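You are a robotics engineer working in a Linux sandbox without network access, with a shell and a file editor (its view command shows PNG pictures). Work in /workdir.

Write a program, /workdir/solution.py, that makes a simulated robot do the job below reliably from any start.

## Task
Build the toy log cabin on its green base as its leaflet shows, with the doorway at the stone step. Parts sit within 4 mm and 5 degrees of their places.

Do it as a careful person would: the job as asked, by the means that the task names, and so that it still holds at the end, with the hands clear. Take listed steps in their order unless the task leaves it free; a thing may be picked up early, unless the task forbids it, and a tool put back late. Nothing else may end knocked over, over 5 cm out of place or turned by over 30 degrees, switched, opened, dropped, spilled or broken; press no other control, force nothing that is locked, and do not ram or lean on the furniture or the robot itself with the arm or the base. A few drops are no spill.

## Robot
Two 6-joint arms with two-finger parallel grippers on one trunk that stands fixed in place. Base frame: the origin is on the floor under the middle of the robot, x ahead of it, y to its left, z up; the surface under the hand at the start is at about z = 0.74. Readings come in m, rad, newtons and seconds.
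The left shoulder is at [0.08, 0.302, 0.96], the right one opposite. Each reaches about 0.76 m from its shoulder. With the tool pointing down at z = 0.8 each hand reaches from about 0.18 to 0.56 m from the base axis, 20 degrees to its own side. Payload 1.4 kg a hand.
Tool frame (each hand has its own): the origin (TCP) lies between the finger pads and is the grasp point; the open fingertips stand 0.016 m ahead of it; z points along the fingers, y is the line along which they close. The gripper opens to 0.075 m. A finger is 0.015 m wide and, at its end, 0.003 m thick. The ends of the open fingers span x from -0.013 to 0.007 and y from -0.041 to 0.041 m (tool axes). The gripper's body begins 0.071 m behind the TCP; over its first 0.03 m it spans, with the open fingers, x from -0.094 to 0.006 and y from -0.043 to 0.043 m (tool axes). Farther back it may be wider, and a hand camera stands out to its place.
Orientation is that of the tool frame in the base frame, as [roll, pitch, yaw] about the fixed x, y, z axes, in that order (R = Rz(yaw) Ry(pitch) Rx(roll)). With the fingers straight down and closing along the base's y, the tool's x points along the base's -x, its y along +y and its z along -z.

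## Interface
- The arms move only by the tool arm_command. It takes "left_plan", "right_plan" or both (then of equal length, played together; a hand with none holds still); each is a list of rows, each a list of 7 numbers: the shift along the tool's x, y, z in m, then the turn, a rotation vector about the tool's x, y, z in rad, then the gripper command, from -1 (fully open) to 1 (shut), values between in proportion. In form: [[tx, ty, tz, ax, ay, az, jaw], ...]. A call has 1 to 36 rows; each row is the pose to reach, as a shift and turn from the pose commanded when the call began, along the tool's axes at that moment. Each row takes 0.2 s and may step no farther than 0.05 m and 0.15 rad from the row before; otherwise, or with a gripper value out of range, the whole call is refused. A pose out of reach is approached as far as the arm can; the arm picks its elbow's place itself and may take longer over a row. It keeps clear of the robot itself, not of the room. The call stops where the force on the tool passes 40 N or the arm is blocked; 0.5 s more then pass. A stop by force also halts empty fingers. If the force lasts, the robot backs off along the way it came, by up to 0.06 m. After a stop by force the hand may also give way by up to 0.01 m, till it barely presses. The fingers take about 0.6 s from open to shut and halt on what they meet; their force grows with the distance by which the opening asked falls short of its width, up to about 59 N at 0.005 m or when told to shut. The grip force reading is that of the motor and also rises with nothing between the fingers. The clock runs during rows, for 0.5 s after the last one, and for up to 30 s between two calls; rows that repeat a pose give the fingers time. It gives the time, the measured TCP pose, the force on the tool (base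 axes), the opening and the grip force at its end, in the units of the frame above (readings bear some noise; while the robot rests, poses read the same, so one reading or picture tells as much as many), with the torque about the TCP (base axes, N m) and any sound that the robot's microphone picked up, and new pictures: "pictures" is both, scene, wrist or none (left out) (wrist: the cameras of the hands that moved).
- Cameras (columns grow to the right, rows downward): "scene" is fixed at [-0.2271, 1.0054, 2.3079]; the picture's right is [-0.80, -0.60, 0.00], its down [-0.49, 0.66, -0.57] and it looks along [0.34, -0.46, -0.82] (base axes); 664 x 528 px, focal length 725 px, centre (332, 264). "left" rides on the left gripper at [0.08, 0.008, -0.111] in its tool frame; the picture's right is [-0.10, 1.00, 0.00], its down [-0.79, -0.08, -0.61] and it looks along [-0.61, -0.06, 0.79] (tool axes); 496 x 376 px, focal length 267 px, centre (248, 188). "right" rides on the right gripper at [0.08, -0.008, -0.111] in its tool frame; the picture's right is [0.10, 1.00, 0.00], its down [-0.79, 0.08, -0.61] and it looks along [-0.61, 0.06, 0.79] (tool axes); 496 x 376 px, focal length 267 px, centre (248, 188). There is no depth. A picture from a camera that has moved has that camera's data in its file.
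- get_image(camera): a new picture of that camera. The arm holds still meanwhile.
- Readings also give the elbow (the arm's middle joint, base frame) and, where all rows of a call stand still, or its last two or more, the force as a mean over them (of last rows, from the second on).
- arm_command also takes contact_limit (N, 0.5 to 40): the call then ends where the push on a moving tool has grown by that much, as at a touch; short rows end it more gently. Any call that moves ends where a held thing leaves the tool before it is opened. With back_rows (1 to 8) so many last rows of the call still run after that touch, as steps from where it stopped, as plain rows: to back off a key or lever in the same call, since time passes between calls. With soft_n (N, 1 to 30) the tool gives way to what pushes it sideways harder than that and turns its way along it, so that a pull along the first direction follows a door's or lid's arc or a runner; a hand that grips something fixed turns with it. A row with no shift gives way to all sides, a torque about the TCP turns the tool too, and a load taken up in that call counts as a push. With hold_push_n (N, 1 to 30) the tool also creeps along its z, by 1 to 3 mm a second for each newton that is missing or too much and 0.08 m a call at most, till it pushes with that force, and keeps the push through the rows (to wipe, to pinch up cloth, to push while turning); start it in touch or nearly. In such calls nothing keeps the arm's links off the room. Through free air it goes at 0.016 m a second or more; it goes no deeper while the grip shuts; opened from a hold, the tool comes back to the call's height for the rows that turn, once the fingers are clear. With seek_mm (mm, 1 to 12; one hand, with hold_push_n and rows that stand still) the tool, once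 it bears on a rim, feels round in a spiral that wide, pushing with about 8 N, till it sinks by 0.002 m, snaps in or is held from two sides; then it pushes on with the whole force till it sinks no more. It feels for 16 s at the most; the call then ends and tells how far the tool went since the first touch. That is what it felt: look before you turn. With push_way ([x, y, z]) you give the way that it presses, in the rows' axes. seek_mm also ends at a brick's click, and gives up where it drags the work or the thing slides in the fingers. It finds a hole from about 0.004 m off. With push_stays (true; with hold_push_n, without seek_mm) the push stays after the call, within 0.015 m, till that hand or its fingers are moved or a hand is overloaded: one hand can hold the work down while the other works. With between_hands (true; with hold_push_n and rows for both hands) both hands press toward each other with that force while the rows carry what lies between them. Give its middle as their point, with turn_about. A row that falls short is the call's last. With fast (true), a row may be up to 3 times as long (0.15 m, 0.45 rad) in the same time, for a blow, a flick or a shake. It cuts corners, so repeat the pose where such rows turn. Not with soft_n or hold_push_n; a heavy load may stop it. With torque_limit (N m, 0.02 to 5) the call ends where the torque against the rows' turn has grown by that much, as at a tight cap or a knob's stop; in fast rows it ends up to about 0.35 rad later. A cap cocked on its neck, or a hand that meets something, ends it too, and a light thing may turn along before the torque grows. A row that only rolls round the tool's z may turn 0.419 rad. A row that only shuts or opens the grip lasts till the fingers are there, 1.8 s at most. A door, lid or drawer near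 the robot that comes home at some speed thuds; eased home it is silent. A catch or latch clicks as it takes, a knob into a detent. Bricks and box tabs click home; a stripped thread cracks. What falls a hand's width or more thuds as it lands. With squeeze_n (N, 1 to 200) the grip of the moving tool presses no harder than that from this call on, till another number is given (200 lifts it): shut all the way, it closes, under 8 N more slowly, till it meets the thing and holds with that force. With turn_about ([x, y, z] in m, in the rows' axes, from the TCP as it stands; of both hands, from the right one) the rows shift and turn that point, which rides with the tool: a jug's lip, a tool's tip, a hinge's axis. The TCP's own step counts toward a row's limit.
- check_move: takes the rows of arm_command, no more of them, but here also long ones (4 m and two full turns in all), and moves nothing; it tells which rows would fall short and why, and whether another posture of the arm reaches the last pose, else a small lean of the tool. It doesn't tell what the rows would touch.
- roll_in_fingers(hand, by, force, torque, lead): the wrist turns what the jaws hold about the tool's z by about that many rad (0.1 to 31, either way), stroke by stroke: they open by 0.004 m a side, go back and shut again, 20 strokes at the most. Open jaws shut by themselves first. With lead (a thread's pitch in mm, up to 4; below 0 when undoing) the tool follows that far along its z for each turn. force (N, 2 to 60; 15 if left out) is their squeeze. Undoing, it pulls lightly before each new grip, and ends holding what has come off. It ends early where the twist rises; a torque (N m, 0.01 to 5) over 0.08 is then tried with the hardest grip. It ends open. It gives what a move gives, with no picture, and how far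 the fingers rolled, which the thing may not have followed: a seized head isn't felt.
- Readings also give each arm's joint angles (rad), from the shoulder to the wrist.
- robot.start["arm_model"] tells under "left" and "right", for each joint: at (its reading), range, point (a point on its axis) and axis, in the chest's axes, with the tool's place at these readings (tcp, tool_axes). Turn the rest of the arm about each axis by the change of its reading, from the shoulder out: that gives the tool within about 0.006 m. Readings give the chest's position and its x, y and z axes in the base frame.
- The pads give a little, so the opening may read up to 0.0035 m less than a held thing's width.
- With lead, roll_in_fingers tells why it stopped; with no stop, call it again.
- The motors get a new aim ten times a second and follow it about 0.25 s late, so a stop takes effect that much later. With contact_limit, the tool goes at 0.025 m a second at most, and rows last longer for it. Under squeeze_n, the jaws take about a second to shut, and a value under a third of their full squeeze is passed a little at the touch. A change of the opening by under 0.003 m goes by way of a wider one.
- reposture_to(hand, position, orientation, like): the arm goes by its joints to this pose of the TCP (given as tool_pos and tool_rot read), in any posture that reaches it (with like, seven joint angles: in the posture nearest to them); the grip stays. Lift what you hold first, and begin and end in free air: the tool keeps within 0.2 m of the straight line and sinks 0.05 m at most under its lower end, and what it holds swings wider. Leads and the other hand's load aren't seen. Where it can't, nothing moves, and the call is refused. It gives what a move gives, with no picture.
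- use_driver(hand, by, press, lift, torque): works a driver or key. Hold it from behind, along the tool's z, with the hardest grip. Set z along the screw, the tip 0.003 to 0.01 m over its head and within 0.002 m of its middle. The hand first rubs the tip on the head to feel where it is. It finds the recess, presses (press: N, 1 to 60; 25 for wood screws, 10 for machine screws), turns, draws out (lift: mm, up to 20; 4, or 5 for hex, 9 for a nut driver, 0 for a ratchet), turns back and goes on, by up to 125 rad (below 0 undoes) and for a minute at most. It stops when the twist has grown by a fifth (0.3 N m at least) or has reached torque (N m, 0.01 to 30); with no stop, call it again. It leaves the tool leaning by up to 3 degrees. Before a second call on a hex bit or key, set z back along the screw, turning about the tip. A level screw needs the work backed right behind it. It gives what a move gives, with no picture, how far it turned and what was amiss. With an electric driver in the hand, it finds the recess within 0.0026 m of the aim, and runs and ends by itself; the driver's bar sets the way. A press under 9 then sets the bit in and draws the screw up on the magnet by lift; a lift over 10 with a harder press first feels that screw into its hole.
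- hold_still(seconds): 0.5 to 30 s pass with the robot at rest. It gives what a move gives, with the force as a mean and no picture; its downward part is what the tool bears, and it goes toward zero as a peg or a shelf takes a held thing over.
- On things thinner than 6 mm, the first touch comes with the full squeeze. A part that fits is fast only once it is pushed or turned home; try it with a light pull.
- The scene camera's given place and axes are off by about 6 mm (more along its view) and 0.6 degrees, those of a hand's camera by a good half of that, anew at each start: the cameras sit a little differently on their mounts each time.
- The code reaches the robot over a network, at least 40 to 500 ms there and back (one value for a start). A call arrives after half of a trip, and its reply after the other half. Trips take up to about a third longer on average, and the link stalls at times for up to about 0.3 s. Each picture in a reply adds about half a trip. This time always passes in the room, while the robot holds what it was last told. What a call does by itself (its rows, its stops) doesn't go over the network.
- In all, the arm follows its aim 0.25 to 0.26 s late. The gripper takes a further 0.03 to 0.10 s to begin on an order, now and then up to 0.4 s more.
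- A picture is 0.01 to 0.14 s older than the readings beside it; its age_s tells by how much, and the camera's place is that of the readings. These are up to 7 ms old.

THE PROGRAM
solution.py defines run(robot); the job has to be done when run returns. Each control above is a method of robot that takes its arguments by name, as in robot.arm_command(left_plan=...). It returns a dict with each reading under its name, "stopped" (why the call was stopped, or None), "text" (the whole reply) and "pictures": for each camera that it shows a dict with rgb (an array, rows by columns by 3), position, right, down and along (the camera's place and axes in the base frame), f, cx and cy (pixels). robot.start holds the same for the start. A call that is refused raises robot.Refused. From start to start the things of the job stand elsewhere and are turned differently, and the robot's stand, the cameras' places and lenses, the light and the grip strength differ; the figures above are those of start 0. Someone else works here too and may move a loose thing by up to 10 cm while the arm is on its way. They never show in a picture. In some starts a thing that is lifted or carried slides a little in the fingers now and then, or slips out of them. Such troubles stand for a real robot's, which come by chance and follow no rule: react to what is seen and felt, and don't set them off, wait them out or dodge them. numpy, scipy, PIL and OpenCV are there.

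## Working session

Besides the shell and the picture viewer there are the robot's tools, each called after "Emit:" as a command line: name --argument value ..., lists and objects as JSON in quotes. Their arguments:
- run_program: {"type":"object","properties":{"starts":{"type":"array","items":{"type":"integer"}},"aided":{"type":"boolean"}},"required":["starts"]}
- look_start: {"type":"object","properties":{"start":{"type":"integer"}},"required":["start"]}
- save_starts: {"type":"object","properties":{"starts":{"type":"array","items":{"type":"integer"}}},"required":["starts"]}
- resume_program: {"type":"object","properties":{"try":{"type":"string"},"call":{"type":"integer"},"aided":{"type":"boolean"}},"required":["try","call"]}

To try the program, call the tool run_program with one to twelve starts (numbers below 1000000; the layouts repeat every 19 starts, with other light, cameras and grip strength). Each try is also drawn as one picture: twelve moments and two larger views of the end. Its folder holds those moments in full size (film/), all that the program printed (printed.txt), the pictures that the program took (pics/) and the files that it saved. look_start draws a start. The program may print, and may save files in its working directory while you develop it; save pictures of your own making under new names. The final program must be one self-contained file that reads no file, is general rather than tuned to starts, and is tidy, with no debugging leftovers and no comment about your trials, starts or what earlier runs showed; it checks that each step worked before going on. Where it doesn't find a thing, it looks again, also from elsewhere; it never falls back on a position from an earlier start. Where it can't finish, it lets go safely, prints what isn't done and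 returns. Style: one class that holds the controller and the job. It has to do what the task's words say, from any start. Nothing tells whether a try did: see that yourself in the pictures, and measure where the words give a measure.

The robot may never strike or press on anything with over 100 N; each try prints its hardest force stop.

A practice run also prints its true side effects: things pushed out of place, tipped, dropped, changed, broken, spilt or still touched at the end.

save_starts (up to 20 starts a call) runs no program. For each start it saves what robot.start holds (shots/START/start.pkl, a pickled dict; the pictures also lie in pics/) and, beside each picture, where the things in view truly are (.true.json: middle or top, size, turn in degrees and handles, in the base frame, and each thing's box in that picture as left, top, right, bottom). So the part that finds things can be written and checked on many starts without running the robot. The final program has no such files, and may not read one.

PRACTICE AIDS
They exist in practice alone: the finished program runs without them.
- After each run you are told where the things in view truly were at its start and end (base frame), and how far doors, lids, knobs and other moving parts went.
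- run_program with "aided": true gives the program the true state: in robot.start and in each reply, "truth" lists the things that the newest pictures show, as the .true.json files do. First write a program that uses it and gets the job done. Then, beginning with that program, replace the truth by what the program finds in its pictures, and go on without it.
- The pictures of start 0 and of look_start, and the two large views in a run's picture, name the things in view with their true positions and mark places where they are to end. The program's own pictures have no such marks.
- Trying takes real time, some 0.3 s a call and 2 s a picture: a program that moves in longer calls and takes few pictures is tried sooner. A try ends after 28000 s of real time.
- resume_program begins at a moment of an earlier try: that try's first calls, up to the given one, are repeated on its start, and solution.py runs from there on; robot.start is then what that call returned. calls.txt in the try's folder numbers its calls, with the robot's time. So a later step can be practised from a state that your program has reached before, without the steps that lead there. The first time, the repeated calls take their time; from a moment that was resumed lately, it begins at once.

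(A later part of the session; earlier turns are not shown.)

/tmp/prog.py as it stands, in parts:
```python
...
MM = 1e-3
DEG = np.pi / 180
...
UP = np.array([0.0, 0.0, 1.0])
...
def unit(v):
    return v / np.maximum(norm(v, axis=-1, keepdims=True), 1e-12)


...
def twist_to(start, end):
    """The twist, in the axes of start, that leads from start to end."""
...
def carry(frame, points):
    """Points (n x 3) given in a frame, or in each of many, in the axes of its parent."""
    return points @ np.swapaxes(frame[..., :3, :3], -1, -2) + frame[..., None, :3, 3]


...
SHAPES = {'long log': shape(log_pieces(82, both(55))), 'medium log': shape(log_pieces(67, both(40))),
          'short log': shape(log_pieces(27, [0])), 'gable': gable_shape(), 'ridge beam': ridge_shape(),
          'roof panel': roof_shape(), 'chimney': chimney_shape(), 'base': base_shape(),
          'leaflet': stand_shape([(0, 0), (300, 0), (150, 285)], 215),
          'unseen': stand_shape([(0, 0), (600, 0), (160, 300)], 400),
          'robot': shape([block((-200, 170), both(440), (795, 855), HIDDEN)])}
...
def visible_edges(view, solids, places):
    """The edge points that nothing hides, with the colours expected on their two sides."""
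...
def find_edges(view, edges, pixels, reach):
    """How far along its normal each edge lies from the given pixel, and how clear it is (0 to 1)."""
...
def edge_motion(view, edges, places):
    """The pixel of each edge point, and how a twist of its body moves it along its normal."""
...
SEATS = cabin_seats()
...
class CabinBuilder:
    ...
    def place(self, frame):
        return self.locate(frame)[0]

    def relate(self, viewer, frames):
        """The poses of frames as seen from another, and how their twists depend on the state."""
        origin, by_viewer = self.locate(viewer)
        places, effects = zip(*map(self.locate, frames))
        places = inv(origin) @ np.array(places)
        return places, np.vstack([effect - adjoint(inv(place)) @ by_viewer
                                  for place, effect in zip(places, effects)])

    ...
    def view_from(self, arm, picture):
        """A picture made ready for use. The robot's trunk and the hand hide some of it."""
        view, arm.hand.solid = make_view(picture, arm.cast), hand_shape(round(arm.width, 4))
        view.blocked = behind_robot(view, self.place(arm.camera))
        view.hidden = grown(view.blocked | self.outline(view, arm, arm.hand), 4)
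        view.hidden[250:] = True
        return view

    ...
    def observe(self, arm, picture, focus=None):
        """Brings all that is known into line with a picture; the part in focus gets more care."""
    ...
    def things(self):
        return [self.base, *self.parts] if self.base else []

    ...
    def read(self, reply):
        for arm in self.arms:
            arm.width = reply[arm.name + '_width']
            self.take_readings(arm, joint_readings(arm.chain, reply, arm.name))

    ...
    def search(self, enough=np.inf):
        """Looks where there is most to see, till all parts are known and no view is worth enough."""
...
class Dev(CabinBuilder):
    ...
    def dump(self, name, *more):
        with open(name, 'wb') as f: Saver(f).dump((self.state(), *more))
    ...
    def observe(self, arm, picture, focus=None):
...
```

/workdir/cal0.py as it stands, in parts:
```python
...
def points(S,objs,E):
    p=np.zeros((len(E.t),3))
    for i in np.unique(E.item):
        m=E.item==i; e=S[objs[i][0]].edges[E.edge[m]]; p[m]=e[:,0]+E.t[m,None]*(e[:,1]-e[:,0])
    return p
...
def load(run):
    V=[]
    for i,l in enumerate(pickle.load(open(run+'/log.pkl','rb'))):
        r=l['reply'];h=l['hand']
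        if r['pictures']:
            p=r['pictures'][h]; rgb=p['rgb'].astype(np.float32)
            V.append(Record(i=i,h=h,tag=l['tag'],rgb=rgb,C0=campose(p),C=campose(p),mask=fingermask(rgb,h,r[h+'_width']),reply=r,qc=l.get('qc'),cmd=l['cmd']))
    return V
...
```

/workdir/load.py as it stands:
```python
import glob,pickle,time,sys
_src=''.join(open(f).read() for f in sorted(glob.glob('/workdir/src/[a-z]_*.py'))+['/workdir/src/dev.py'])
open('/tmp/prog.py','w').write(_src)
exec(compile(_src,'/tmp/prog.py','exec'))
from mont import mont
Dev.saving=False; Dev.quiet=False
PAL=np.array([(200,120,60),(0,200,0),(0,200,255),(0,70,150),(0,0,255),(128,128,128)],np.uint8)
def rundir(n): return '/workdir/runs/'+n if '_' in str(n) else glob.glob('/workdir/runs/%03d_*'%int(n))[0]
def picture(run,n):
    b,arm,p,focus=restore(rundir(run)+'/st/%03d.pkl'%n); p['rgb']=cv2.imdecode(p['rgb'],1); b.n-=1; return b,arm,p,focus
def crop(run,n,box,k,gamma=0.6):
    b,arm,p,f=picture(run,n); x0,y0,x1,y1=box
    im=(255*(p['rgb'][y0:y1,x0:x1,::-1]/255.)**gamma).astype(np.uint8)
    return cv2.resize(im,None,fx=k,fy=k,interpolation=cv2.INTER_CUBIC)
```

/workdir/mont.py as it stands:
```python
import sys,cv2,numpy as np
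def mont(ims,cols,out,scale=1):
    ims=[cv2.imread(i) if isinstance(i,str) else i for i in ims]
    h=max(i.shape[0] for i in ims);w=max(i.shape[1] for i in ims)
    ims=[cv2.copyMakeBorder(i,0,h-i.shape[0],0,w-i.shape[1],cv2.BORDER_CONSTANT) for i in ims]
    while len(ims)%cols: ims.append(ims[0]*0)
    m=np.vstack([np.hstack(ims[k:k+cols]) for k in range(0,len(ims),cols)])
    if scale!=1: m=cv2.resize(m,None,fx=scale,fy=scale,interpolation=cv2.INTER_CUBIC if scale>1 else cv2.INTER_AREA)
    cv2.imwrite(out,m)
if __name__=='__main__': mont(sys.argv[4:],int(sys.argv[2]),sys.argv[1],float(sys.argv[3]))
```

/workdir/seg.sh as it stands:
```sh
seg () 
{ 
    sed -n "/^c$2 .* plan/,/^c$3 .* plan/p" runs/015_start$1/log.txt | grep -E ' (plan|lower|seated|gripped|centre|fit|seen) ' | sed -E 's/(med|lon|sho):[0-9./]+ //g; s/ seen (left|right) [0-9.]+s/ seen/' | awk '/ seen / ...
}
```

View /workdir/v/a.png

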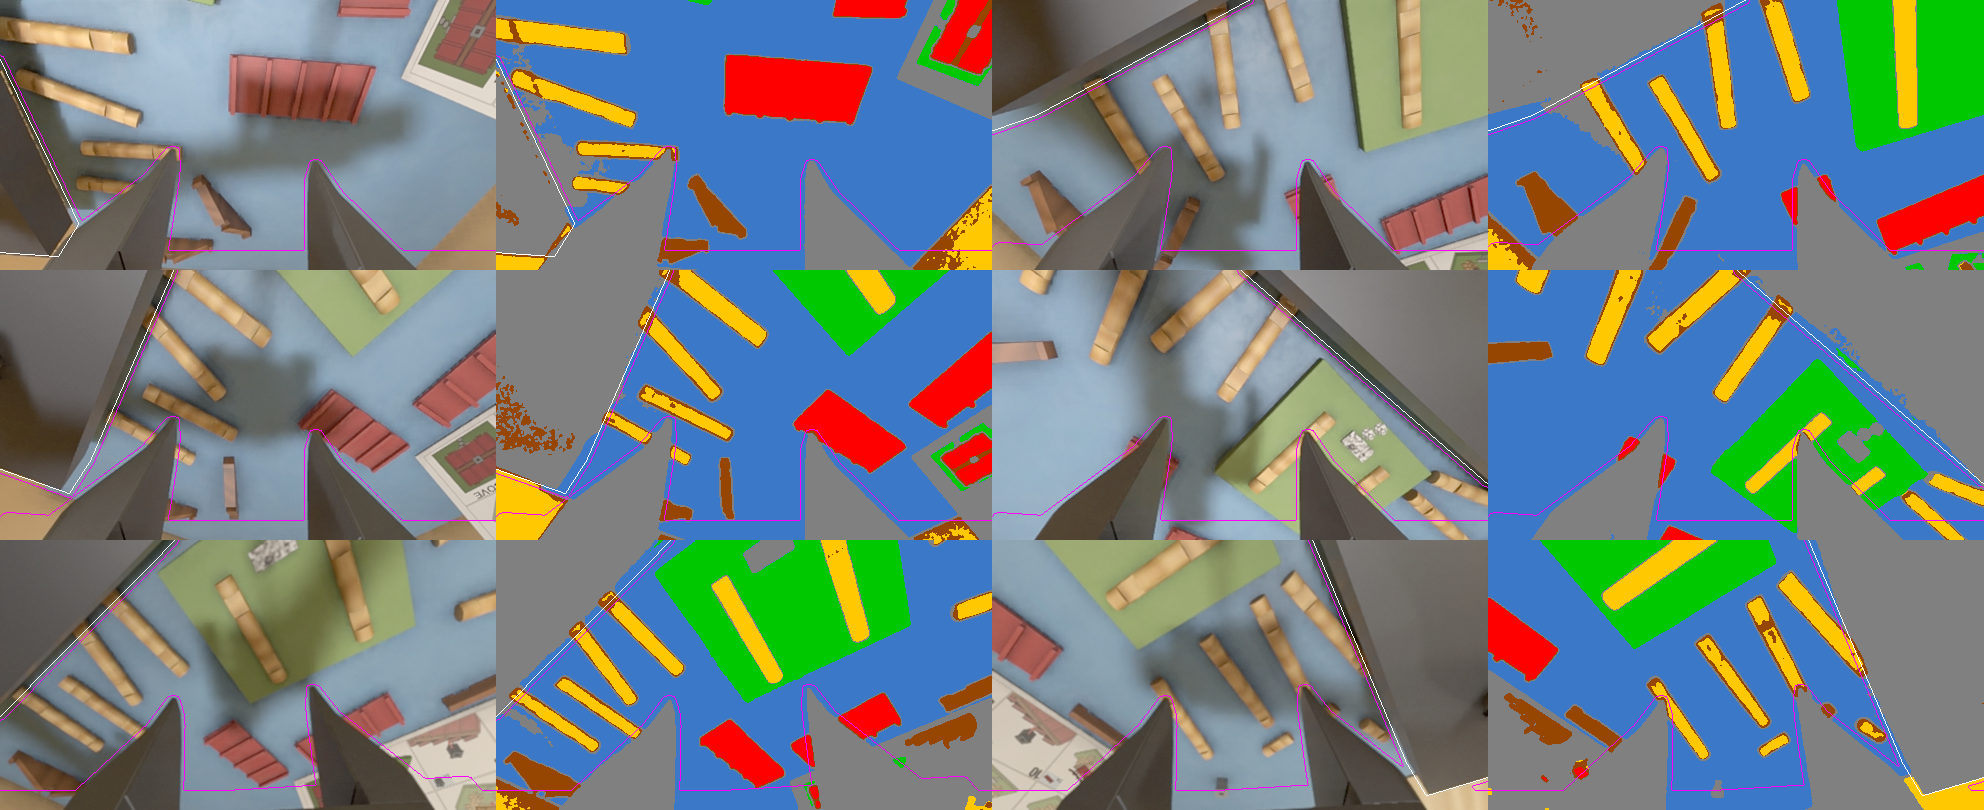

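```bash
cd /workdir && . ./seg.sh; seg 25 259 356; echo; seg 0 296 353; echo; seg 11 291 339
```

```text
c259 p118 plan gable right 0.0 [0.508, -0.471] (-14, 0, 0, 10, 0, 0) seat 12
c261 p119 fit han:0.69 roo:0.92 roo:0.92 gab:0.5 gab:0.94   [-0.6  3.   1.2 -0.2  0.   0. ]
c263 p119 gripped 17.6 of 17.8
c264 p120 fit han:0.84 roo:0.89 roo:0.91 gab:0.91 gab:0.93   [-0.3  0.9  1.3 -0.1 -0.  -0. ] held [-0.1 -0.2 -0.2 -0.3  0.1 -0.2]
c265 p121 fit han:0.66 bas:0.57 rid:0.95/0.05 roo:0.98 roo:0.98 gab:0.89   [ 1.6  1.7  0.3  0.2  0.3 -0.2] held [-0.1 -0.2 -0.2 -0.1  0.  -0.4]
c269 p122 fit han:0.52 bas:0.59 rid:1.0 roo:0.97 roo:0.95 chi:0.95/0.22 gab:0.56   [ 0.7 -0.7  0.8  0.1  0.2  0.1] held [-0.8 -0.6 -0.7 -0.2 -1.  -0.1]
c273 p123 fit han:0.5 bas:0.59 rid:1.0 roo:0.97 roo:0.95 chi:0.95/0.16 gab:0.73   [-0.8 -0.7 -0.3 -0.1 -0.2  0.1] held [-0.9  0.  -0.3  0.4 -0.9 -0.1]
c277 p124 fit han:0.58 bas:0.63 rid:1.0 roo:0.94 roo:0.96 chi:0.91/0.22 gab:0.65   [-0.3 -0.4 -1.   0.  -0.1  0. ] held [-0.9  0.1 -0.4  0.4 -0.9 -0.1]
c277 p124 lower [ 2.6  0.4  8.5  1.2 -1.3  0.1] 0.65
c278 p125 fit han:0.51 bas:0.68 rid:0.99 roo:0.96 roo:0.97 chi:0.89/0.24 gab:0.72   [ 0.2 -0.4  0.4  0.   0.   0. ] held [-1.  -0.1 -0.3  0.3 -0.8 -0.1]
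c280 p126 fit han:0.53 bas:0.61 rid:1.0 roo:0.97 roo:0.95 chi:0.92/0.29 gab:0.8   [ 0.5  0.1  0.1  0.1  0.1 -0. ] held [-0.9 -0.  -0.4  0.3 -0.9 -0.1]
c284 p127 fit han:0.62 bas:0.54 rid:1.0 roo:0.97 roo:0.94 chi:0.91/0.21 gab:0.79   [ 0.3 -0.4 -0.6  0.   0.   0. ] held [-0.8 -0.  -0.4  0.4 -1.  -0.1]
c284 p127 lower [ 2.1  0.5  8.2  1.4 -0.7 -0.2] 0.79
c285 p128 fit han:0.54 bas:0.73 rid:1.0 roo:0.96 roo:0.96 chi:0.86/0.21 gab:0.73   [-0.2 -0.2  1.6 -0.1 -0.   0. ] held [-1.  -0.  -0.3  0.3 -0.8 -0.1]
c292 p129 fit han:0.44 bas:0.66 rid:1.0 roo:0.95 roo:0.96 chi:0.84/0.38 gab:0.62   [-0.  -1.   0.4  0.1  0.   0.1] held [-0.9 -0.3 -0.2 -0.1 -0.9  0. ]
c294 p130 fit han:0.53 bas:0.74 rid:1.0 roo:0.98 roo:0.97 chi:0.9/0.32 gab:0.68   [ 0.4  0.3  0.2 -0.1  0.1 -0. ] held [-0.9  0.  -0.4  0.4 -0.9 -0.1]
c298 p131 fit han:0.58 bas:0.68 rid:1.0 roo:0.96 roo:0.94 chi:0.74/0.35 gab:0.71   [-0.1 -0.2 -0.8 -0.  -0.1 -0. ] held [-1.   0.1 -0.3  0.4 -0.9 -0.1]
c298 p131 lower [ 0.3  0.3  4.2  0.8 -0.1 -0.1] 0.71
c299 p132 fit han:0.51 bas:0.65 rid:0.99 roo:0.97 roo:0.97 chi:0.79/0.26 gab:0.73   [-0.2 -0.1  0.3 -0.  -0.   0.1] held [-0.8  0.1 -0.4  0.3 -1.1 -0.1]
c302 p133 fit han:0.58 bas:0.71 rid:1.0 roo:0.97 roo:0.97 chi:0.85/0.24 gab:0.76   [ 0.8 -0.3  0.2  0.1  0.2 -0. ] held [-0.8  0.  -0.4  0.4 -0.9 -0.1]
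c305 p134 fit han:0.57 bas:0.59 rid:0.99 roo:0.97 roo:0.97 chi:0.84/0.27 gab:0.63   [-0.5  0.2  0.3 -0.1 -0.1 -0.1] held [-0.8 -0.1 -0.3  0.3 -1.  -0.2]
c310 p135 fit han:0.52 bas:0.72 rid:1.0 roo:0.97 roo:0.98 chi:0.91/0.31 gab:0.74   [-0.2  0.1 -1.3  0.1 -0.1  0. ] held [-0.8 -0.  -0.3  0.3 -1.  -0.1]
c314 p136 fit han:0.6 bas:0.59 rid:1.0 roo:0.95 roo:0.96 chi:0.85/0.36 gab:0.69   [ 0.1 -0.1  0.2  0.   0.   0. ] held [-0.9  0.  -0.3  0.4 -0.9 -0.1]
c314 p136 lower [1.1 0.  4.1 0.9 0.1 0.1] 0.69
c315 p137 fit han:0.47 bas:0.65 rid:1.0 roo:0.94 roo:0.97 chi:0.75/0.18 gab:0.72   [ 1.2 -0.   0.7  0.1  0.2  0. ] held [-0.9  0.  -0.3  0.4 -1.  -0. ]
c318 p138 fit han:0.51 bas:0.57 rid:1.0 roo:0.98 roo:0.97 chi:0.85/0.4 gab:0.64   [ 0.2 -0.4  1.5  0.   0.1 -0.1] held [-0.7 -0.1 -0.4  0.3 -1.2 -0.2]
c320 p139 fit han:0.59 bas:0.72 rid:0.99 roo:0.96 roo:0.98 chi:0.83/0.18 gab:0.75   [-0.8 -0.1 -2.3  0.  -0.3  0.1] held [-0.7 -0.1 -0.3  0.3 -1.  -0.1]
c324 p140 fit han:0.52 bas:0.65 rid:0.99 roo:0.96 roo:0.99 chi:0.85/0.34 gab:0.63   [ 1.4 -0.3  1.   0.1  0.3 -0. ] held [-0.8  0.  -0.3  0.4 -0.9 -0.1]
c325 p141 fit han:0.55 bas:0.64 rid:1.0 roo:0.98 roo:0.97 chi:0.93/0.27 gab:0.74   [-0.2  0.1  0.7 -0.  -0.1 -0. ] held [-0.7 -0.  -0.3  0.3 -1.  -0.1]
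c328 p142 fit han:0.52 bas:0.65 rid:1.0 roo:0.96 roo:0.96 chi:0.85/0.24 gab:0.74   [-0.9 -0.1 -1.   0.1 -0.3  0.2] held [-0.8  0.1 -0.3  0.4 -0.9 -0.1]
c332 p143 fit han:0.55 bas:0.53 rid:1.0 roo:0.96 roo:0.94 chi:0.84/0.17 gab:0.6   [ 0.8 -0.3  0.4  0.1  0.2 -0. ] held [-0.6  0.  -0.4  0.3 -1.3 -0. ]
c332 p143 lower [-0.2 -0.2  4.   0.7  0.5 -0.3] 0.6
c333 p144 fit han:0.55 bas:0.68 rid:1.0 roo:0.98 roo:0.97 chi:0.82/0.29 gab:0.64   [-0.6 -0.   0.6 -0.  -0.1  0. ] held [-0.5 -0.  -0.4  0.3 -1.2 -0.1]
c336 p145 fit han:0.49 bas:0.61 rid:1.0 roo:0.96 roo:0.93 chi:0.81/0.28 gab:0.61   [ 0.4 -0.2  0.2  0.   0.1 -0.1] held [-0.4  0.  -0.4  0.4 -1.1 -0.1]
c340 p146 fit han:0.69 bas:0.6 rid:1.0 roo:0.96 roo:0.97 chi:0.89/0.25 gab:0.64   [ 0.9 -0.4  0.1  0.1  0.2 -0. ] held [-0.8  0.1 -0.3  0.5 -0.6 -0.1]
c340 p146 lower [-0.9 -0.2  3.6  0.9  0.2  0.1] 0.64
c341 p147 fit han:0.66 bas:0.58 rid:1.0 roo:0.98 roo:0.97 chi:0.85/0.29 gab:0.63   [-1.  -0.  -0.2 -0.1 -0.2  0.1] held [-0.5 -0.  -0.3  0.4 -1.  -0.1]
c344 p148 fit han:0.58 bas:0.7 rid:1.0 roo:0.96 roo:0.97 gab:0.52   [-0.3 -0.2 -1.   0.  -0.1 -0.1] held [ 0.5  0.5  1.2 -0.1 -0.7  0.1]
c347 p149 fit han:0.57 bas:0.6 rid:1.0 roo:0.97 roo:0.94 chi:0.89/0.35 gab:0.76   [ 0.9 -0.3  1.1  0.1  0.2  0.1] held [ 0.4  0.2  0.4 -0.1 -0.4 -0.1]
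c350 p150 fit han:0.51 bas:0.62 rid:1.0 roo:0.95 roo:0.95 chi:0.89/0.27 gab:0.69   [-0.5 -0.  -0.6 -0.1 -0.1 -0.1] held [ 0.5  0.2  0.4 -0.2 -0.5  0. ]
c352 p151 fit han:0.6 bas:0.63 rid:0.99/0.06 roo:0.97 roo:0.96 gab:0.65   [ 0.9 -0.3  0.9  0.1  0.2  0. ] held [ 0.6  0.3  0.5 -0.1 -0.8 -0. ]
c352 p151 lower [-1.2 -0.2 -0.6  0.6  0.7 -0. ] 0.65
c352 p151 centre [ 1.5  0.4  0.  -0.  -0.   0.3]
c354 p152 fit han:0.47 bas:0.71 rid:1.0 roo:0.97 roo:0.98 chi:0.8/0.4 gab:0.86   [ 0.4 -0.   0.1 -0.   0.1 -0.1] held [ 0.5  0.4  0.4 -0.1 -0.6  0.1]
c354 p152 centre [-0.9 -0.5 -0.  -0.  -0.  -0.4]
c356 p153 fit han:0.67 bas:0.65 rid:0.99 roo:0.97 roo:0.96 chi:0.75/0.17 gab:0.75   [ 3.1 -0.4  1.7  0.2  0.7 -0. ]
c356 p153 seated gable [-0.8 -0.3 -0.5 -0.2  0.1  0.3] [-0.451, -0.56] 0.75
c356 p153 plan gable right 2.3 [0.435, -0.556] (15, 0, 0, 20, 0, 0) seat 13

c296 p128 plan roof panel left 0.3 [0.546, 0.146] (0, 0, 90, 20, 0, 0) seat 15
c297 p129 fit han:0.58 bas:0.95 roo:0.82   [-0.7 -2.1 -0.5  0.1 -0.   0.2]
c299 p129 gripped 4.9 of 5.4
c300 p130 fit han:0.33 bas:1.0 roo:0.93 roo:0.82   [-0.2  0.6  0.1 -0.1 -0.   0. ] held [-0.1  0.9 -0.5  0.7  0.2 -0.1]
c301 p131 fit han:0.42 bas:0.8 roo:0.85 gab:0.74 gab:0.34 rid:0.98 sho:0.0   [-2.6  0.1 -0.   0.  -0.4 -0.3] held [-0.1  0.8 -0.5  0.7  0.2 -0.1]
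c305 p132 fit han:0.39 bas:0.69 roo:0.84 gab:0.81 gab:0.37 rid:0.97 sho:0.0   [-0.  -0.5  0.4 -0.  -0.   0.1] held [-0.1  0.8 -0.5  0.7  0.2 -0.1]
c308 p133 fit han:0.37 bas:0.79 roo:0.82 gab:0.82 gab:0.37 rid:0.98 sho:0.0   [-0.1  0.   0.1 -0.  -0.  -0. ] held [-0.1  0.8 -0.5  0.7  0.2 -0.1]
c311 p134 fit han:0.39 bas:0.74 roo:0.83 gab:0.75 gab:0.37 rid:0.98 sho:0.0   [-0.  -0.3 -0.   0.  -0.   0.1] held [-0.1  0.8 -0.5  0.7  0.2 -0.1]
c315 p135 fit han:0.35 bas:0.66 roo:0.76 gab:0.81 gab:0.44 rid:0.99 sho:0.0   [-0.3 -0.  -0.4  0.  -0.1  0. ] held [-0.5  0.9 -0.3 -0.4  2.2 -0.4]
c315 p135 lower [-0.7  1.6  5.1  0.8  1.9 -0.7] 0.76
c316 p136 fit han:0.39 bas:0.71 roo:0.86 gab:0.7 gab:0.43 rid:0.99 sho:0.0   [ 0.1 -0.2  0.3  0.   0.1 -0. ] held [-0.1  0.6 -0.5  0.2 -0.2 -0.3]
c321 p137 fit han:0.41 bas:0.69 roo:0.82 gab:0.63 gab:0.38 rid:1.0 sho:0.0   [-0.2  0.6 -0.4 -0.1 -0.  -0.1] held [ 0.   0.7 -0.5  0.3 -0.8 -0.2]
c324 p138 fit han:0.42 bas:0.75 roo:0.81 gab:0.66 gab:0.37 rid:0.96 sho:0.0   [-0.6 -0.4 -0.1  0.1 -0.1 -0.1] held [ 0.1  1.  -0.5  0.1 -0.8 -0.1]
c328 p139 fit han:0.47 bas:0.63 roo:0.73 gab:0.69 gab:0.42 rid:0.92 sho:0.0   [-0.5  0.   0.2 -0.  -0.1 -0. ] held [-0.5  1.2 -0.3 -0.1  1.8 -0.4]
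c328 p139 lower [-1.2  2.1  4.4 -0.5  2.3 -0.4] 0.73
c329 p140 fit han:0.47 bas:0.74 roo:0.83 gab:0.79 gab:0.41 rid:0.97 sho:0.0   [ 0.  -0.2  0.3  0.   0.  -0. ] held [ 0.   0.6 -0.4  0.4 -1.  -0.3]
c332 p141 fit han:0.4 bas:0.69 roo:0.82 gab:0.79 gab:0.38 rid:0.97 sho:0.0   [-0.4  1.  -0.2 -0.1 -0.1 -0.1] held [ 0.1  0.6 -0.4  0.4 -1.1 -0.2]
c334 p142 fit han:0.41 bas:0.77 roo:0.82 gab:0.58 gab:0.4 rid:0.96 sho:0.0   [ 0.2 -0.3  0.   0.1  0.1  0. ] held [ 0.1  0.6 -0.4  0.4 -0.8 -0.2]
c338 p143 fit han:0.43 bas:0.73 roo:0.74 gab:0.83 gab:0.41 rid:0.98 sho:0.0   [-0.3  0.  -0.1  0.  -0.1 -0. ] held [-0.4  0.8 -0.3 -0.6  1.4 -0.4]
c338 p143 lower [-0.8  2.3  4.9  0.2  1.8 -0.2] 0.74
c339 p144 fit han:0.43 bas:0.75 roo:0.84 gab:0.81 gab:0.44 rid:0.98 sho:0.0   [-0.  -0.6  0.5  0.1  0.  -0. ] held [-0.   0.5 -0.4 -0.1 -0.7 -0.3]
c342 p145 fit han:0.4 bas:0.74 roo:0.83 gab:0.86 gab:0.38 rid:0.99 sho:0.0   [-0.5  0.2 -0.6 -0.  -0.2  0. ] held [ 0.1  0.5 -0.4 -0.2 -1.  -0.2]
c345 p146 fit han:0.42 bas:0.76 roo:0.82 gab:0.84 gab:0.44 rid:0.99 sho:0.0   [ 0.3 -0.   0.6  0.   0.2 -0. ] held [ 0.   0.6 -0.4 -0.6 -0.3 -0.2]
c345 p146 lower [-0.3  0.5  1.3  1.4 -0.2  0.3] 0.82
c345 p146 centre [-0.1 -2.2 -0.  -0.   0.   0.5]
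c347 p147 fit han:0.42 bas:0.79 roo:0.76 gab:0.87 gab:0.39 rid:0.99 sho:0.0   [ 0.2 -0.1  0.2  0.   0.1  0. ] held [ 0.   0.7 -0.3 -0.7 -0.5 -0.2]
c347 p147 centre [ 0.8 -2.1 -0.  -0.   0.   0.3]
c349 p148 fit han:0.38 bas:0.68 roo:0.73 gab:0.9 gab:0.39 rid:0.99 sho:0.0   [-0.  -0.1 -0.   0.  -0.   0. ] held [ 0.1  0.7 -0.3 -0.7 -0.7 -0.1]
c349 p148 centre [ 0.9 -2.2 -0.  -0.   0.   0.3]
c351 p149 fit han:0.37 bas:0.66 roo:0.76 gab:0.9 gab:0.4 rid:0.99 sho:0.0   [ 0.1 -0.1  0.   0.   0.   0. ] held [ 0.1  0.7 -0.4 -0.7 -0.8 -0.1]
c353 p150 fit han:0.62 bas:0.87 roo:0.8 gab:0.84 gab:0.49 rid:0.97 sho:0.0   [-0.1 -0.6  0.3  0.  -0.   0. ]
c353 p150 seated roof panel [-0.9  2.6 -1.3  0.1 -0.1 -0.2] [0.258, 0.153] 0.8
c353 p150 plan roof panel right 0.3 [0.564, -0.182] (0, 0, 90, 20, 0, 0) seat 16

c291 p121 plan ridge beam left 1.5 [0.664, 0.41] (-14, 0, 0, 30, 0, 0) seat 14
c293 p122 fit han:0.78 chi:0.43 rid:0.95   [-0.5  3.  -1.1 -0.5 -0.1 -0.1]
c296 p122 gripped 11.5 of 12.0
c297 p123 fit han:0.72 chi:0.47/0.09 rid:0.07   [ 0. -0.  0.  0. -0. -0.] held [ 0.6  0.3 -0.2  0.2  1.1  0. ]
c298 p124 fit han:0.71 bas:0.66 roo:1.0 gab:0.69 roo:1.0 rid:0.1 gab:0.87   [-0.6 -1.   0.2  0.   0.1  0.2] held [-0.4 -0.1 -0.   0.4  1.5  0.1]
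c301 p125 fit han:0.66 bas:1.0 roo:0.99 gab:0.64 roo:1.0 rid:0.36 gab:0.93   [ 0.1  0.5 -0.1 -0.1  0.   0.1] held [ 0.2 -0.  -0.3  0.1 -0.9 -0.1]
c303 p126 fit han:0.7 bas:1.0 roo:0.98 gab:0.62 roo:0.97 rid:0.37 gab:0.9   [-0.   0.1  0.1  0.  -0.  -0.1] held [ 0.3 -0.1 -0.   0.2  0.6 -0. ]
c307 p127 fit han:0.68 bas:1.0 roo:0.99 gab:0.65 roo:0.95 rid:0.27 gab:0.49   [ 0.4  0.7 -0.  -0.1  0.  -0.1] held [-0.8  0.2 -1.9 -0.2 -0.6 -0.2]
c309 p128 fit han:0.61 bas:1.0 roo:0.99 gab:0.67 roo:1.0 rid:0.56 gab:0.91   [ 0.1 -0.1 -0.3 -0.   0.   0. ] held [ 0.6  0.  -0.2  0.   0.   0.1]
c309 p128 lower [-0.4  0.4  7.8  1.8 -0.5  0.2] 0.56
c313 p129 fit han:0.58 bas:1.0 roo:0.99 gab:0.63 roo:1.0 rid:0.63 gab:0.89   [ 0.2 -0.4  0.2  0.1 -0.   0. ] held [ 0.6  0.  -0.3  0.  -0.   0. ]
c315 p130 fit han:0.6 bas:1.0 roo:0.99 gab:0.6 roo:1.0 rid:0.58 gab:0.81   [-0.2  0.2 -0.3 -0.  -0.   0.1] held [ 0.6  0.1 -0.3 -0.   0.   0. ]
c315 p130 lower [ 0.6  0.3  1.7  1.9 -1.  -0. ] 0.58
c316 p131 fit han:0.65 bas:0.82 roo:1.0 gab:0.66 roo:0.97 rid:0.5 gab:0.88   [ 0.8 -0.4  0.7  0.1  0.2 -0. ] held [ 0.5  0.1 -0.2 -0.   0.1 -0.1]
c322 p132 fit han:0.67 bas:0.76 roo:1.0 gab:0.7 roo:1.0 rid:0.46 gab:0.92   [-0.7  0.4 -0.5 -0.1 -0.1  0.1] held [ 0.5  0.1 -0.3  0.   0.  -0.1]
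c325 p133 fit han:0.64 bas:0.87 roo:0.98 gab:0.7 roo:0.97 rid:0.44 gab:0.89   [ 0.  -0.1 -0.   0.   0.  -0. ] held [ 0.4  0.  -0.3  0.   0.1 -0. ]
c327 p134 fit han:0.62 bas:1.0 roo:1.0 gab:0.67 roo:1.0 rid:0.55 gab:0.94   [ 0.1 -0.2 -0.   0.   0.   0. ] held [ 0.6  0.  -0.2  0.   0.1  0. ]
c327 p134 lower [ 0.2  0.5  6.7  3.1 -1.6  0.2] 0.55
c330 p135 fit han:0.56 bas:1.0 roo:0.99 gab:0.45 roo:0.97 rid:0.49 gab:0.13   [-0.7  0.3 -0.6 -0.  -0.   0.1] held [ 0.6  0.  -0.2 -0.   0.   0. ]
c334 p136 fit han:0.52 bas:1.0 roo:0.99 gab:0.64 roo:0.96 rid:0.55 gab:0.54   [ 0.2 -0.2  0.3  0.1  0.  -0. ] held [ 0.6  0.1 -0.2 -0.   0.1  0. ]
c334 p136 lower [ 1.   0.1  1.2  1.5 -0.3 -0. ] 0.55
c334 p136 centre [-1.8 -1.2 -0.  -0.   0.   0.9]
c336 p137 fit han:0.56 bas:1.0 roo:1.0 gab:0.56 roo:0.96 rid:0.58 gab:0.82   [ 0.6  0.4 -0.  -0.1  0.  -0.2] held [ 0.6  0.  -0.2 -0.   0.1  0. ]
c336 p137 centre [-1.1 -0.1 -0.  -0.   0.  -0.2]
c338 p138 fit han:0.71 bas:0.49 roo:0.99 gab:0.68 roo:1.0 rid:0.8 gab:0.98   [-0.4 -0.9  0.7  0.1  0.   0. ]
c338 p138 seated ridge beam [ 1.1  0.3  0.1 -0.6  0.2  0. ] [0.36, -0.093] 0.8
c339 p139 fit han:0.57 bas:0.51 roo:0.25 gab:0.87 roo:0.97 rid:0.92 gab:0.66   [ 0.9  0.6 -0.6  0.2 -0.1 -0.2]
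c339 p139 plan roof panel right 6.9 [0.508, -0.218] (0, 0, 90, 0, 0, 0) [0.39, -0.2]
```

```bash
cd /workdir && cat > d8.py <<'E'
from load import *
import re
for s in (0,4,12,20,25):
    d='015_start%d'%s; L=open(rundir(d)+'/log.txt').read().split('\n')
    i=min(k for k,l in enumerate(L) if ' plan chim' in l and 'seat' in l); print('==',s)
    for l in L[i:]:
        if ' plan ' in l or 'seated chim' in l: print(l[:120])
        if ' lower ' in l:
            n=int(l.split()[1][1:]); b,arm,p,f=picture(d,n); b.quiet=True
            if arm.held is None: continue
            b.observe(arm,p,f); g=b.place(b.base)@SEATS[-1].place; P=b.place(arm.held)
            ray=unit(carry(inv(g),np.array([P[:3,3]+.02*UP]))[0]-carry(inv(g),b.place(arm.camera)[None,:3,3])[0])
            rid=[q for q in b.parts if q.kind=='ridge beam'][0]; peg=carry(inv(g)@b.place(rid),np.array([[0,0,.0331]]))[0]
            o=carry(inv(g),P[None,:3,3])[0]; h=unit(ray[:2]); rel=(o-peg)/MM
            print('  ',l.split()[0],'rel to peg top: along %.1f across %.1f z %.1f'%(rel[:2]@h,h[0]*rel[1]-h[1]*rel[0],rel[2]),'ray %d deg'%(np.degrees(np.arccos(-ray[2]))),'peg z %.1f'%(peg[2]/MM),'tilt',twist_to(g,P@min(SHAPES['chimney'].symmetries,key=lambda t:norm(twist_to(g,P@t)[3:])))[3:]/DEG, 'sup %.2f rid %.2f'%(arm.held.support,rid.support))
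E
python3 d8.py
```

```text
== 0
c370 p157 plan chimney left 4.1 [0.603, 0.577] (0, 0, 0, 40, 0, 0) seat 17
   c387 rel to peg top: along 0.5 across 0.3 z 2.0 ray 69 deg peg z 11.7 tilt [ 0.9  0.5 -0.8] sup 0.49 rid 0.97
   c394 rel to peg top: along 0.1 across 0.8 z 1.9 ray 69 deg peg z 11.8 tilt [ 1.3  0.3 -1.6] sup 0.49 rid 0.80
   c414 rel to peg top: along 1.5 across 0.8 z 1.8 ray 70 deg peg z 11.8 tilt [ 1.7  0.2 -3. ] sup 0.48 rid 0.78
   c431 rel to peg top: along 1.3 across 1.8 z 1.7 ray 70 deg peg z 11.8 tilt [ 3.8 -0.6 -0.6] sup 0.51 rid 0.74
   c442 rel to peg top: along -0.6 across -0.3 z 1.9 ray 70 deg peg z 11.8 tilt [ 0.7  0.2 -0.4] sup 0.54 rid 0.55
   c455 rel to peg top: along 1.6 across -0.1 z 2.0 ray 71 deg peg z 11.8 tilt [ 1.3  0.9 -0.5] sup 0.51 rid 1.00
   c466 rel to peg top: along 0.9 across 1.7 z 1.8 ray 71 deg peg z 11.8 tilt [ 1.3  0.8 -1.5] sup 0.51 rid 0.57
   c478 rel to peg top: along 0.4 across 1.2 z 1.6 ray 71 deg peg z 11.8 tilt [ 2.7 -1.4 -0.9] sup 0.50 rid 0.53
   c484 rel to peg top: along -130.6 across 126.9 z -139.6 ray 71 deg peg z 11.8 tilt [ 0.2 -0.6 34. ] sup 0.97 rid 0.72
c488 p198 plan chimney left 2.0 [0.391, 0.28] (0, 0, 0, 0, 0, 0) seat 17
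   c503 rel to peg top: along -0.3 across -0.8 z -3.5 ray 31 deg peg z 11.7 tilt [ 2.2 -1.8  0.6] sup 0.87 rid 0.93
   c509 rel to peg top: along -0.1 across -0.4 z -11.1 ray 33 deg peg z 11.7 tilt [0.2 0.  0.6] sup 0.90 rid 0.99
c513 p208 seated chimney [ 0.6  0.5  1.  -0.9  0.1 -0.5] [1.] 0.9
== 4
c407 p177 plan chimney right 1.0 [0.279, 0.208] (0, 0, 0, 30, 0, 0) seat 17
   c431 rel to peg top: along 0.3 across -0.3 z 0.1 ray 63 deg peg z 11.6 tilt [-1.2  0.5 -1.7] sup 0.46 rid 0.70
   c438 rel to peg top: along -5.2 across -0.1 z 1.9 ray 62 deg peg z 11.6 tilt [-3.6 -0.4 -0.1] sup 0.47 rid 0.72
   c454 rel to peg top: along -1.8 across -0.4 z -5.5 ray 61 deg peg z 11.6 tilt [-3.8 -0.6 -0.9] sup 0.77 rid 0.71
   c459 rel to peg top: along -0.8 across 0.5 z -10.0 ray 64 deg peg z 11.6 tilt [-1.   0.5 -0.8] sup 0.62 rid 0.78
c462 p196 seated chimney [ 0.3  0.5  1.6 -0.2  1.1 -0.9] [1.6] 0.9
== 12
c385 p164 plan chimney left 0.3 [0.554, 0.472] (0, 0, 0, 20, 0, 0) seat 17
   c401 rel to peg top: along -0.1 across -0.0 z -4.2 ray 50 deg peg z 11.5 tilt [ 2.1 -0.3 -0.6] sup 0.80 rid 0.84
   c412 rel to peg top: along 0.3 across 0.7 z -8.6 ray 50 deg peg z 11.6 tilt [ 2.3 -1.5 -1.6] sup 0.89 rid 0.73
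   c425 rel to peg top: along -0.6 across -0.6 z -4.4 ray 49 deg peg z 11.6 tilt [ 3.8 -2.5 -1.1] sup 0.80 rid 0.52
   c442 rel to peg top: along -0.6 across -0.6 z -10.1 ray 50 deg peg z 11.6 tilt [ 4.1 -2.3 -2.4] sup 0.89 rid 0.73
c444 p181 seated chimney [ 0.7  0.3  1.3 -0.1  0.6 -1.5] [1.3] 0.81
== 20
c586 p201 plan chimney right 0.0 [0.308, -0.242] (0, 0, 0, 10, 0, 0) seat 17
   c603 rel to peg top: along 0.5 across 0.6 z 3.2 ray 42 deg peg z 10.9 tilt [ 1.5  0.4 -1.9] sup 0.81 rid 0.84
   c612 rel to peg top: along 0.8 across 0.2 z 2.9 ray 42 deg peg z 10.9 tilt [ 2.3  0.1 -0.3] sup 0.84 rid 0.61
   c636 rel to peg top: along 1.2 across -0.1 z 3.1 ray 41 deg peg z 10.9 tilt [ 3.1 -0.4  2.3] sup 0.83 rid 0.67
   c655 rel to peg top: along 0.9 across 1.3 z 3.1 ray 40 deg peg z 10.9 tilt [ 3.8 -1.6  2.1] sup 0.84 rid 0.63
   c681 rel to peg top: along -0.9 across -0.4 z -5.3 ray 39 deg peg z 10.9 tilt [ 5.6 -2.9 -0.2] sup 0.96 rid 0.80
   c705 rel to peg top: along -0.4 across 0.2 z -8.1 ray 39 deg peg z 10.9 tilt [ 5.6 -2.5 -1.1] sup 0.94 rid 0.58
c709 p231 seated chimney [-0.3  0.6  2.3  0.5  0.1  0.2] [2.8] 0.95
c710 p232 seated chimney [0.1 0.3 1.9 0.  0.4 0. ] [2.4] 0.83
== 25
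c473 p205 plan chimney left 1.4 [0.637, 0.25] (0, 0, 0, 30, 0, 0) seat 17
c475 p206 plan chimney left 3.4 [0.637, 0.25] (0, 0, 0, 30, 0, 0) seat 17
c476 p207 plan chimney left 1.4 [0.633, 0.253] (0, 0, 0, 30, 0, 0) seat 17
   c494 rel to peg top: along -0.4 across 0.3 z -4.8 ray 60 deg peg z 11.0 tilt [ 1.6 -1.6  0.1] sup 0.87 rid 0.97
   c500 rel to peg top: along -0.0 across 0.6 z -8.9 ray 60 deg peg z 11.0 tilt [ 1.1 -1.8 -2.5] sup 0.83 rid 0.87
c502 p218 seated chimney [ 0.4  0.3  1.9  1.5 -0.2 -2.4] [2.4] 0.9
```

```bash
cd /workdir && python3 - <<'E'
import json,glob
seen={}
for f in glob.glob('shots/*/pics/*.true.json'):
    d=json.load(open(f))
    items=d if isinstance(d,list) else d.get('things',d)
    for t in items:
        k=(t['name'].rstrip(' 0123456789'),str(t.get('size')), str((t.get('middle') or t.get('top') or [0,0,0])[2]))
        seen[k]=seen.get(k,0)+1
for k in sorted(seen): print(k,seen[k])
print(items[0])
E
cat d7.py
```

```text
('cabin base', '[0.22, 0.19, 0.032]', '0') 57
('gable', '[0.018, 0.152, 0.05]', '0') 114
('long log', '[0.164, 0.021, 0.019]', '0') 228
('medium log', '[0.134, 0.021, 0.019]', '0') 228
('roof panel', '[0.164, 0.067, 0.019]', '0') 60
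('short log', '[0.054, 0.021, 0.019]', '0') 225
{'name': 'cabin base', 'centre': [0.422, -0.024, 0.756], 'size': [0.22, 0.19, 0.032], 'yaw': 161.0, 'tilt': 0, 'foot_top_z': [0.74, 0.772], 'box': [0, 164, 39, 255]}
from load import *
import re
def free(run,n):
    b,arm,p,f=picture(run,n); b.quiet=True; b.observe(arm,p,f); v=b.view_from(arm,p)
    ridge=[q for q in b.parts if q.kind=='ridge beam'][0]; ch=arm.held
    seat=pose((0,0,.0214)); rel=lambda:(inv(b.place(ridge)@seat)@b.place(ch))[:3,3]/MM
    dist=lambda q,z:norm((inv(b.place(arm.camera))@b.place(q)@pose((0,0,z)))[:3,3])/MM
    r0=rel(); d0=dist(ridge,.0214),dist(ch,0)
    bodies=[arm.hand]+[q for q in b.things() if (b.outline(v,arm,q)&~v.hidden).sum()>40]
    for q in (ridge,ch): b.reset(q,q.parent,b.local(q),spread(10,10,10,8,8,8))
    tr=np.array([q in(ridge,ch) for q in bodies],float)
    fit=b.match(v,arm,bodies,tr,(3,2,2),b.mean); b.cov=fit.cov
    s=[]
    for q in (ridge,ch):
        pl,e=b.relate(arm.camera,[q]); ray=unit(inv(pl[0])[:3,3]); s.append(np.sqrt(ray@(e@b.cov@e.T)[:3,:3]@ray)/MM)
    print(run,n,'lean',ch.grip.label[3],'rel',r0,'free',rel(),'ddist ridge %.1f+-%.1f chim %.1f+-%.1f'%(dist(ridge,.0214)-d0[0],s[0],dist(ch,0)-d0[1],s[1]),'sup',fit.support[[bodies.index(ridge),bodies.index(ch)]].round(2).tolist())
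for a in sys.argv[1:]:
    r,ns=a.split(':')
    for n in ns.split(','): free('015_start'+r,int(n))
```

```bash
cd /workdir && cat > d9.py <<'E'
from load import *
import re,os
# collect edge residuals of loose chimneys / ridges in close pictures
out=[]
for s in (0,4,11,12,20,22,25,27):
    d='015_start%d'%s; L=open(rundir(d)+'/log.txt').read().split('\n'); got=Counter()
    for l in L:
        if ' fit ' in l and (re.search(r'chi:(0\.[6-9]|1)',l) or re.search(r'rid:(0\.[7-9]|1)',l)):
            n=int(l.split()[1][1:]); b,arm,p,f=picture(d,n); b.quiet=True
            cam=b.place(arm.camera)
            want=[q for q in b.parts if q.kind in('chimney','ridge beam') and q.parent is None and norm(b.place(q)[:3,3]-cam[:3,3])<0.33 and got[q.kind]<8]
            if not want: continue
            b.observe(arm,p,f); v=b.view_from(arm,p)
            for q in want:
                if q not in b.parts or q.support<0.6: continue
                bodies=[arm.hand]+b.things(); places=b.relate(arm.camera,bodies)[0]
                e=visible_edges(v,[x.solid for x in bodies],places); px,sl=edge_motion(v,e,places); off,clear=find_edges(v,e,px,2.5)
                m=e.body==bodies.index(q)
                if m.sum()<25: continue
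                got[q.kind]+=1
                out.append(dict(s=s,n=n,kind=q.kind,pts=e.points[m],sl=sl[m],off=off[m],clear=clear[m],out=e.outward[m],col=e.coloured[m],dist=norm(places[bodies.index(q)][:3,3])))
    print(s,got,flush=True)
pickle.dump(out,open('d9.pkl','wb'))
E
timeout 560 python3 d9.py
```

```text
0 Counter({'chimney': 5, 'ridge beam': 3})
4 Counter({'ridge beam': 8, 'chimney': 5})
11 Counter({'ridge beam': 7, 'chimney': 1})
12 Counter({'chimney': 8, 'ridge beam': 3})
20 Counter({'ridge beam': 7, 'chimney': 4})
22 Counter({'ridge beam': 8, 'chimney': 8})
25 Counter({'ridge beam': 8, 'chimney': 7})
27 Counter({'chimney': 8, 'ridge beam': 2})
```

```bash
cd /workdir && cat > d10.py <<'E'
import pickle,numpy as np
np.set_printoptions(precision=2,suppress=True,linewidth=200)
D=pickle.load(open('d9.pkl','rb'))
dims={'chimney':[('body',(0,1),10.9),('cap',(0,1),13),('hole',(0,1),4.15),('capbot',(2,),25.7),('top',(2,),30.1)],
      'ridge beam':[('half',(0,),82),('thick',(1,),6),('top',(2,),21.4),('peg',(0,1),3.25),('pegtop',(2,),33.1)]}
def solve(kind,items,fat):
    P=dims[kind]; H=np.zeros((len(P),)*2); g=np.zeros(len(P))
    for it in items:
        p=it['pts']*1e3; sl=it['sl']
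        J=np.array([sum(sl[:,a]*1e-3*np.sign(p[:,a])*(abs(abs(p[:,a])-v)<.01) for a in ax) for _,ax,v in P]).T
        N=np.c_[sl[:,:3]*1e-3,sl[:,5]*np.pi/180,it['out']]; pr=np.array([3,3,.3,3,fat])**-2.
        w=it['clear']*1.; x=np.zeros(len(P)+5); A=np.c_[J,N]
        for _ in range(4):
            W=w/(1+((it['off']-A@x)/.7)**2)**2/.35**2; W/=1+W.sum()*.35**2/60
            M=A.T@(A*W[:,None])+np.diag(np.r_[np.zeros(len(P)),pr]); r=A.T@(W*it['off']); x=np.linalg.solve(M+np.diag(np.r_[np.ones(len(P)),np.zeros(5)]),r)
        k=len(P); K=M[:k,k:]@np.linalg.inv(M[k:,k:]); H+=M[:k,:k]-K@M[k:,:k]; g+=r[:k]-K@r[k:]
    C=np.linalg.inv(H+np.eye(len(P))*.2); return C@g+[v for *_,v in P],np.sqrt(np.diag(C))
for kind in dims:
    print(kind,[n for n,*_ in dims[kind]])
    for fat in (.01,.25): print(' fat',fat,*solve(kind,[i for i in D if i['kind']==kind],fat))
    for s in sorted({i['s'] for i in D}): print('  ',s,*solve(kind,[i for i in D if i['kind']==kind and i['s']==s],.25))
E
python3 d10.py
```

```text
chimney ['body', 'cap', 'hole', 'capbot', 'top']
 fat 0.01 [10.78 12.98  4.14 25.93 30.32] [0.01 0.01 0.02 0.04 0.03]
 fat 0.25 [10.81 12.99  4.14 25.95 30.38] [0.02 0.02 0.02 0.04 0.03]
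   0 [10.75 12.99  4.11 26.12 30.55] [0.06 0.05 0.06 0.15 0.09]
   4 [10.63 12.87  4.12 25.42 30.2 ] [0.08 0.09 0.09 0.15 0.12]
   11 [10.57 13.1   4.18 25.9  30.48] [0.1  0.24 0.37 0.21 0.18]
   12 [10.89 12.97  4.18 26.09 30.38] [0.05 0.04 0.03 0.14 0.11]
   20 [10.7  13.02  4.07 25.94 30.04] [0.07 0.08 0.1  0.17 0.12]
   22 [10.97 13.13  4.19 25.86 30.28] [0.05 0.04 0.04 0.11 0.09]
   25 [10.74 12.83  4.01 25.91 30.3 ] [0.05 0.05 0.08 0.11 0.08]
   27 [10.87 13.04  4.11 26.24 30.48] [0.04 0.03 0.04 0.11 0.09]
ridge beam ['half', 'thick', 'top', 'peg', 'pegtop']
 fat 0.01 [81.67  5.93 21.66  3.34 33.36] [0.05 0.01 0.02 0.02 0.05]
 fat 0.25 [81.66  5.93 21.59  3.32 33.29] [0.05 0.02 0.03 0.02 0.06]
   0 [81.75  5.93 21.68  3.31 33.41] [0.14 0.06 0.11 0.08 0.17]
   4 [81.68  5.93 21.68  3.36 33.32] [0.12 0.05 0.06 0.05 0.11]
   11 [81.73  5.83 21.7   3.35 33.2 ] [0.15 0.04 0.11 0.09 0.16]
   12 [81.78  5.9  21.55  3.12 33.37] [0.14 0.08 0.13 0.14 0.3 ]
   20 [81.95  5.99 21.59  3.34 33.36] [0.13 0.04 0.08 0.06 0.14]
   22 [81.62  5.94 21.59  3.28 33.69] [0.13 0.04 0.1  0.14 0.49]
   25 [81.33  6.1  21.44  3.3  33.01] [0.12 0.09 0.07 0.06 0.15]
   27 [81.49  5.95 21.84  3.38 33.79] [0.3  0.07 0.14 0.07 0.2 ]
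```

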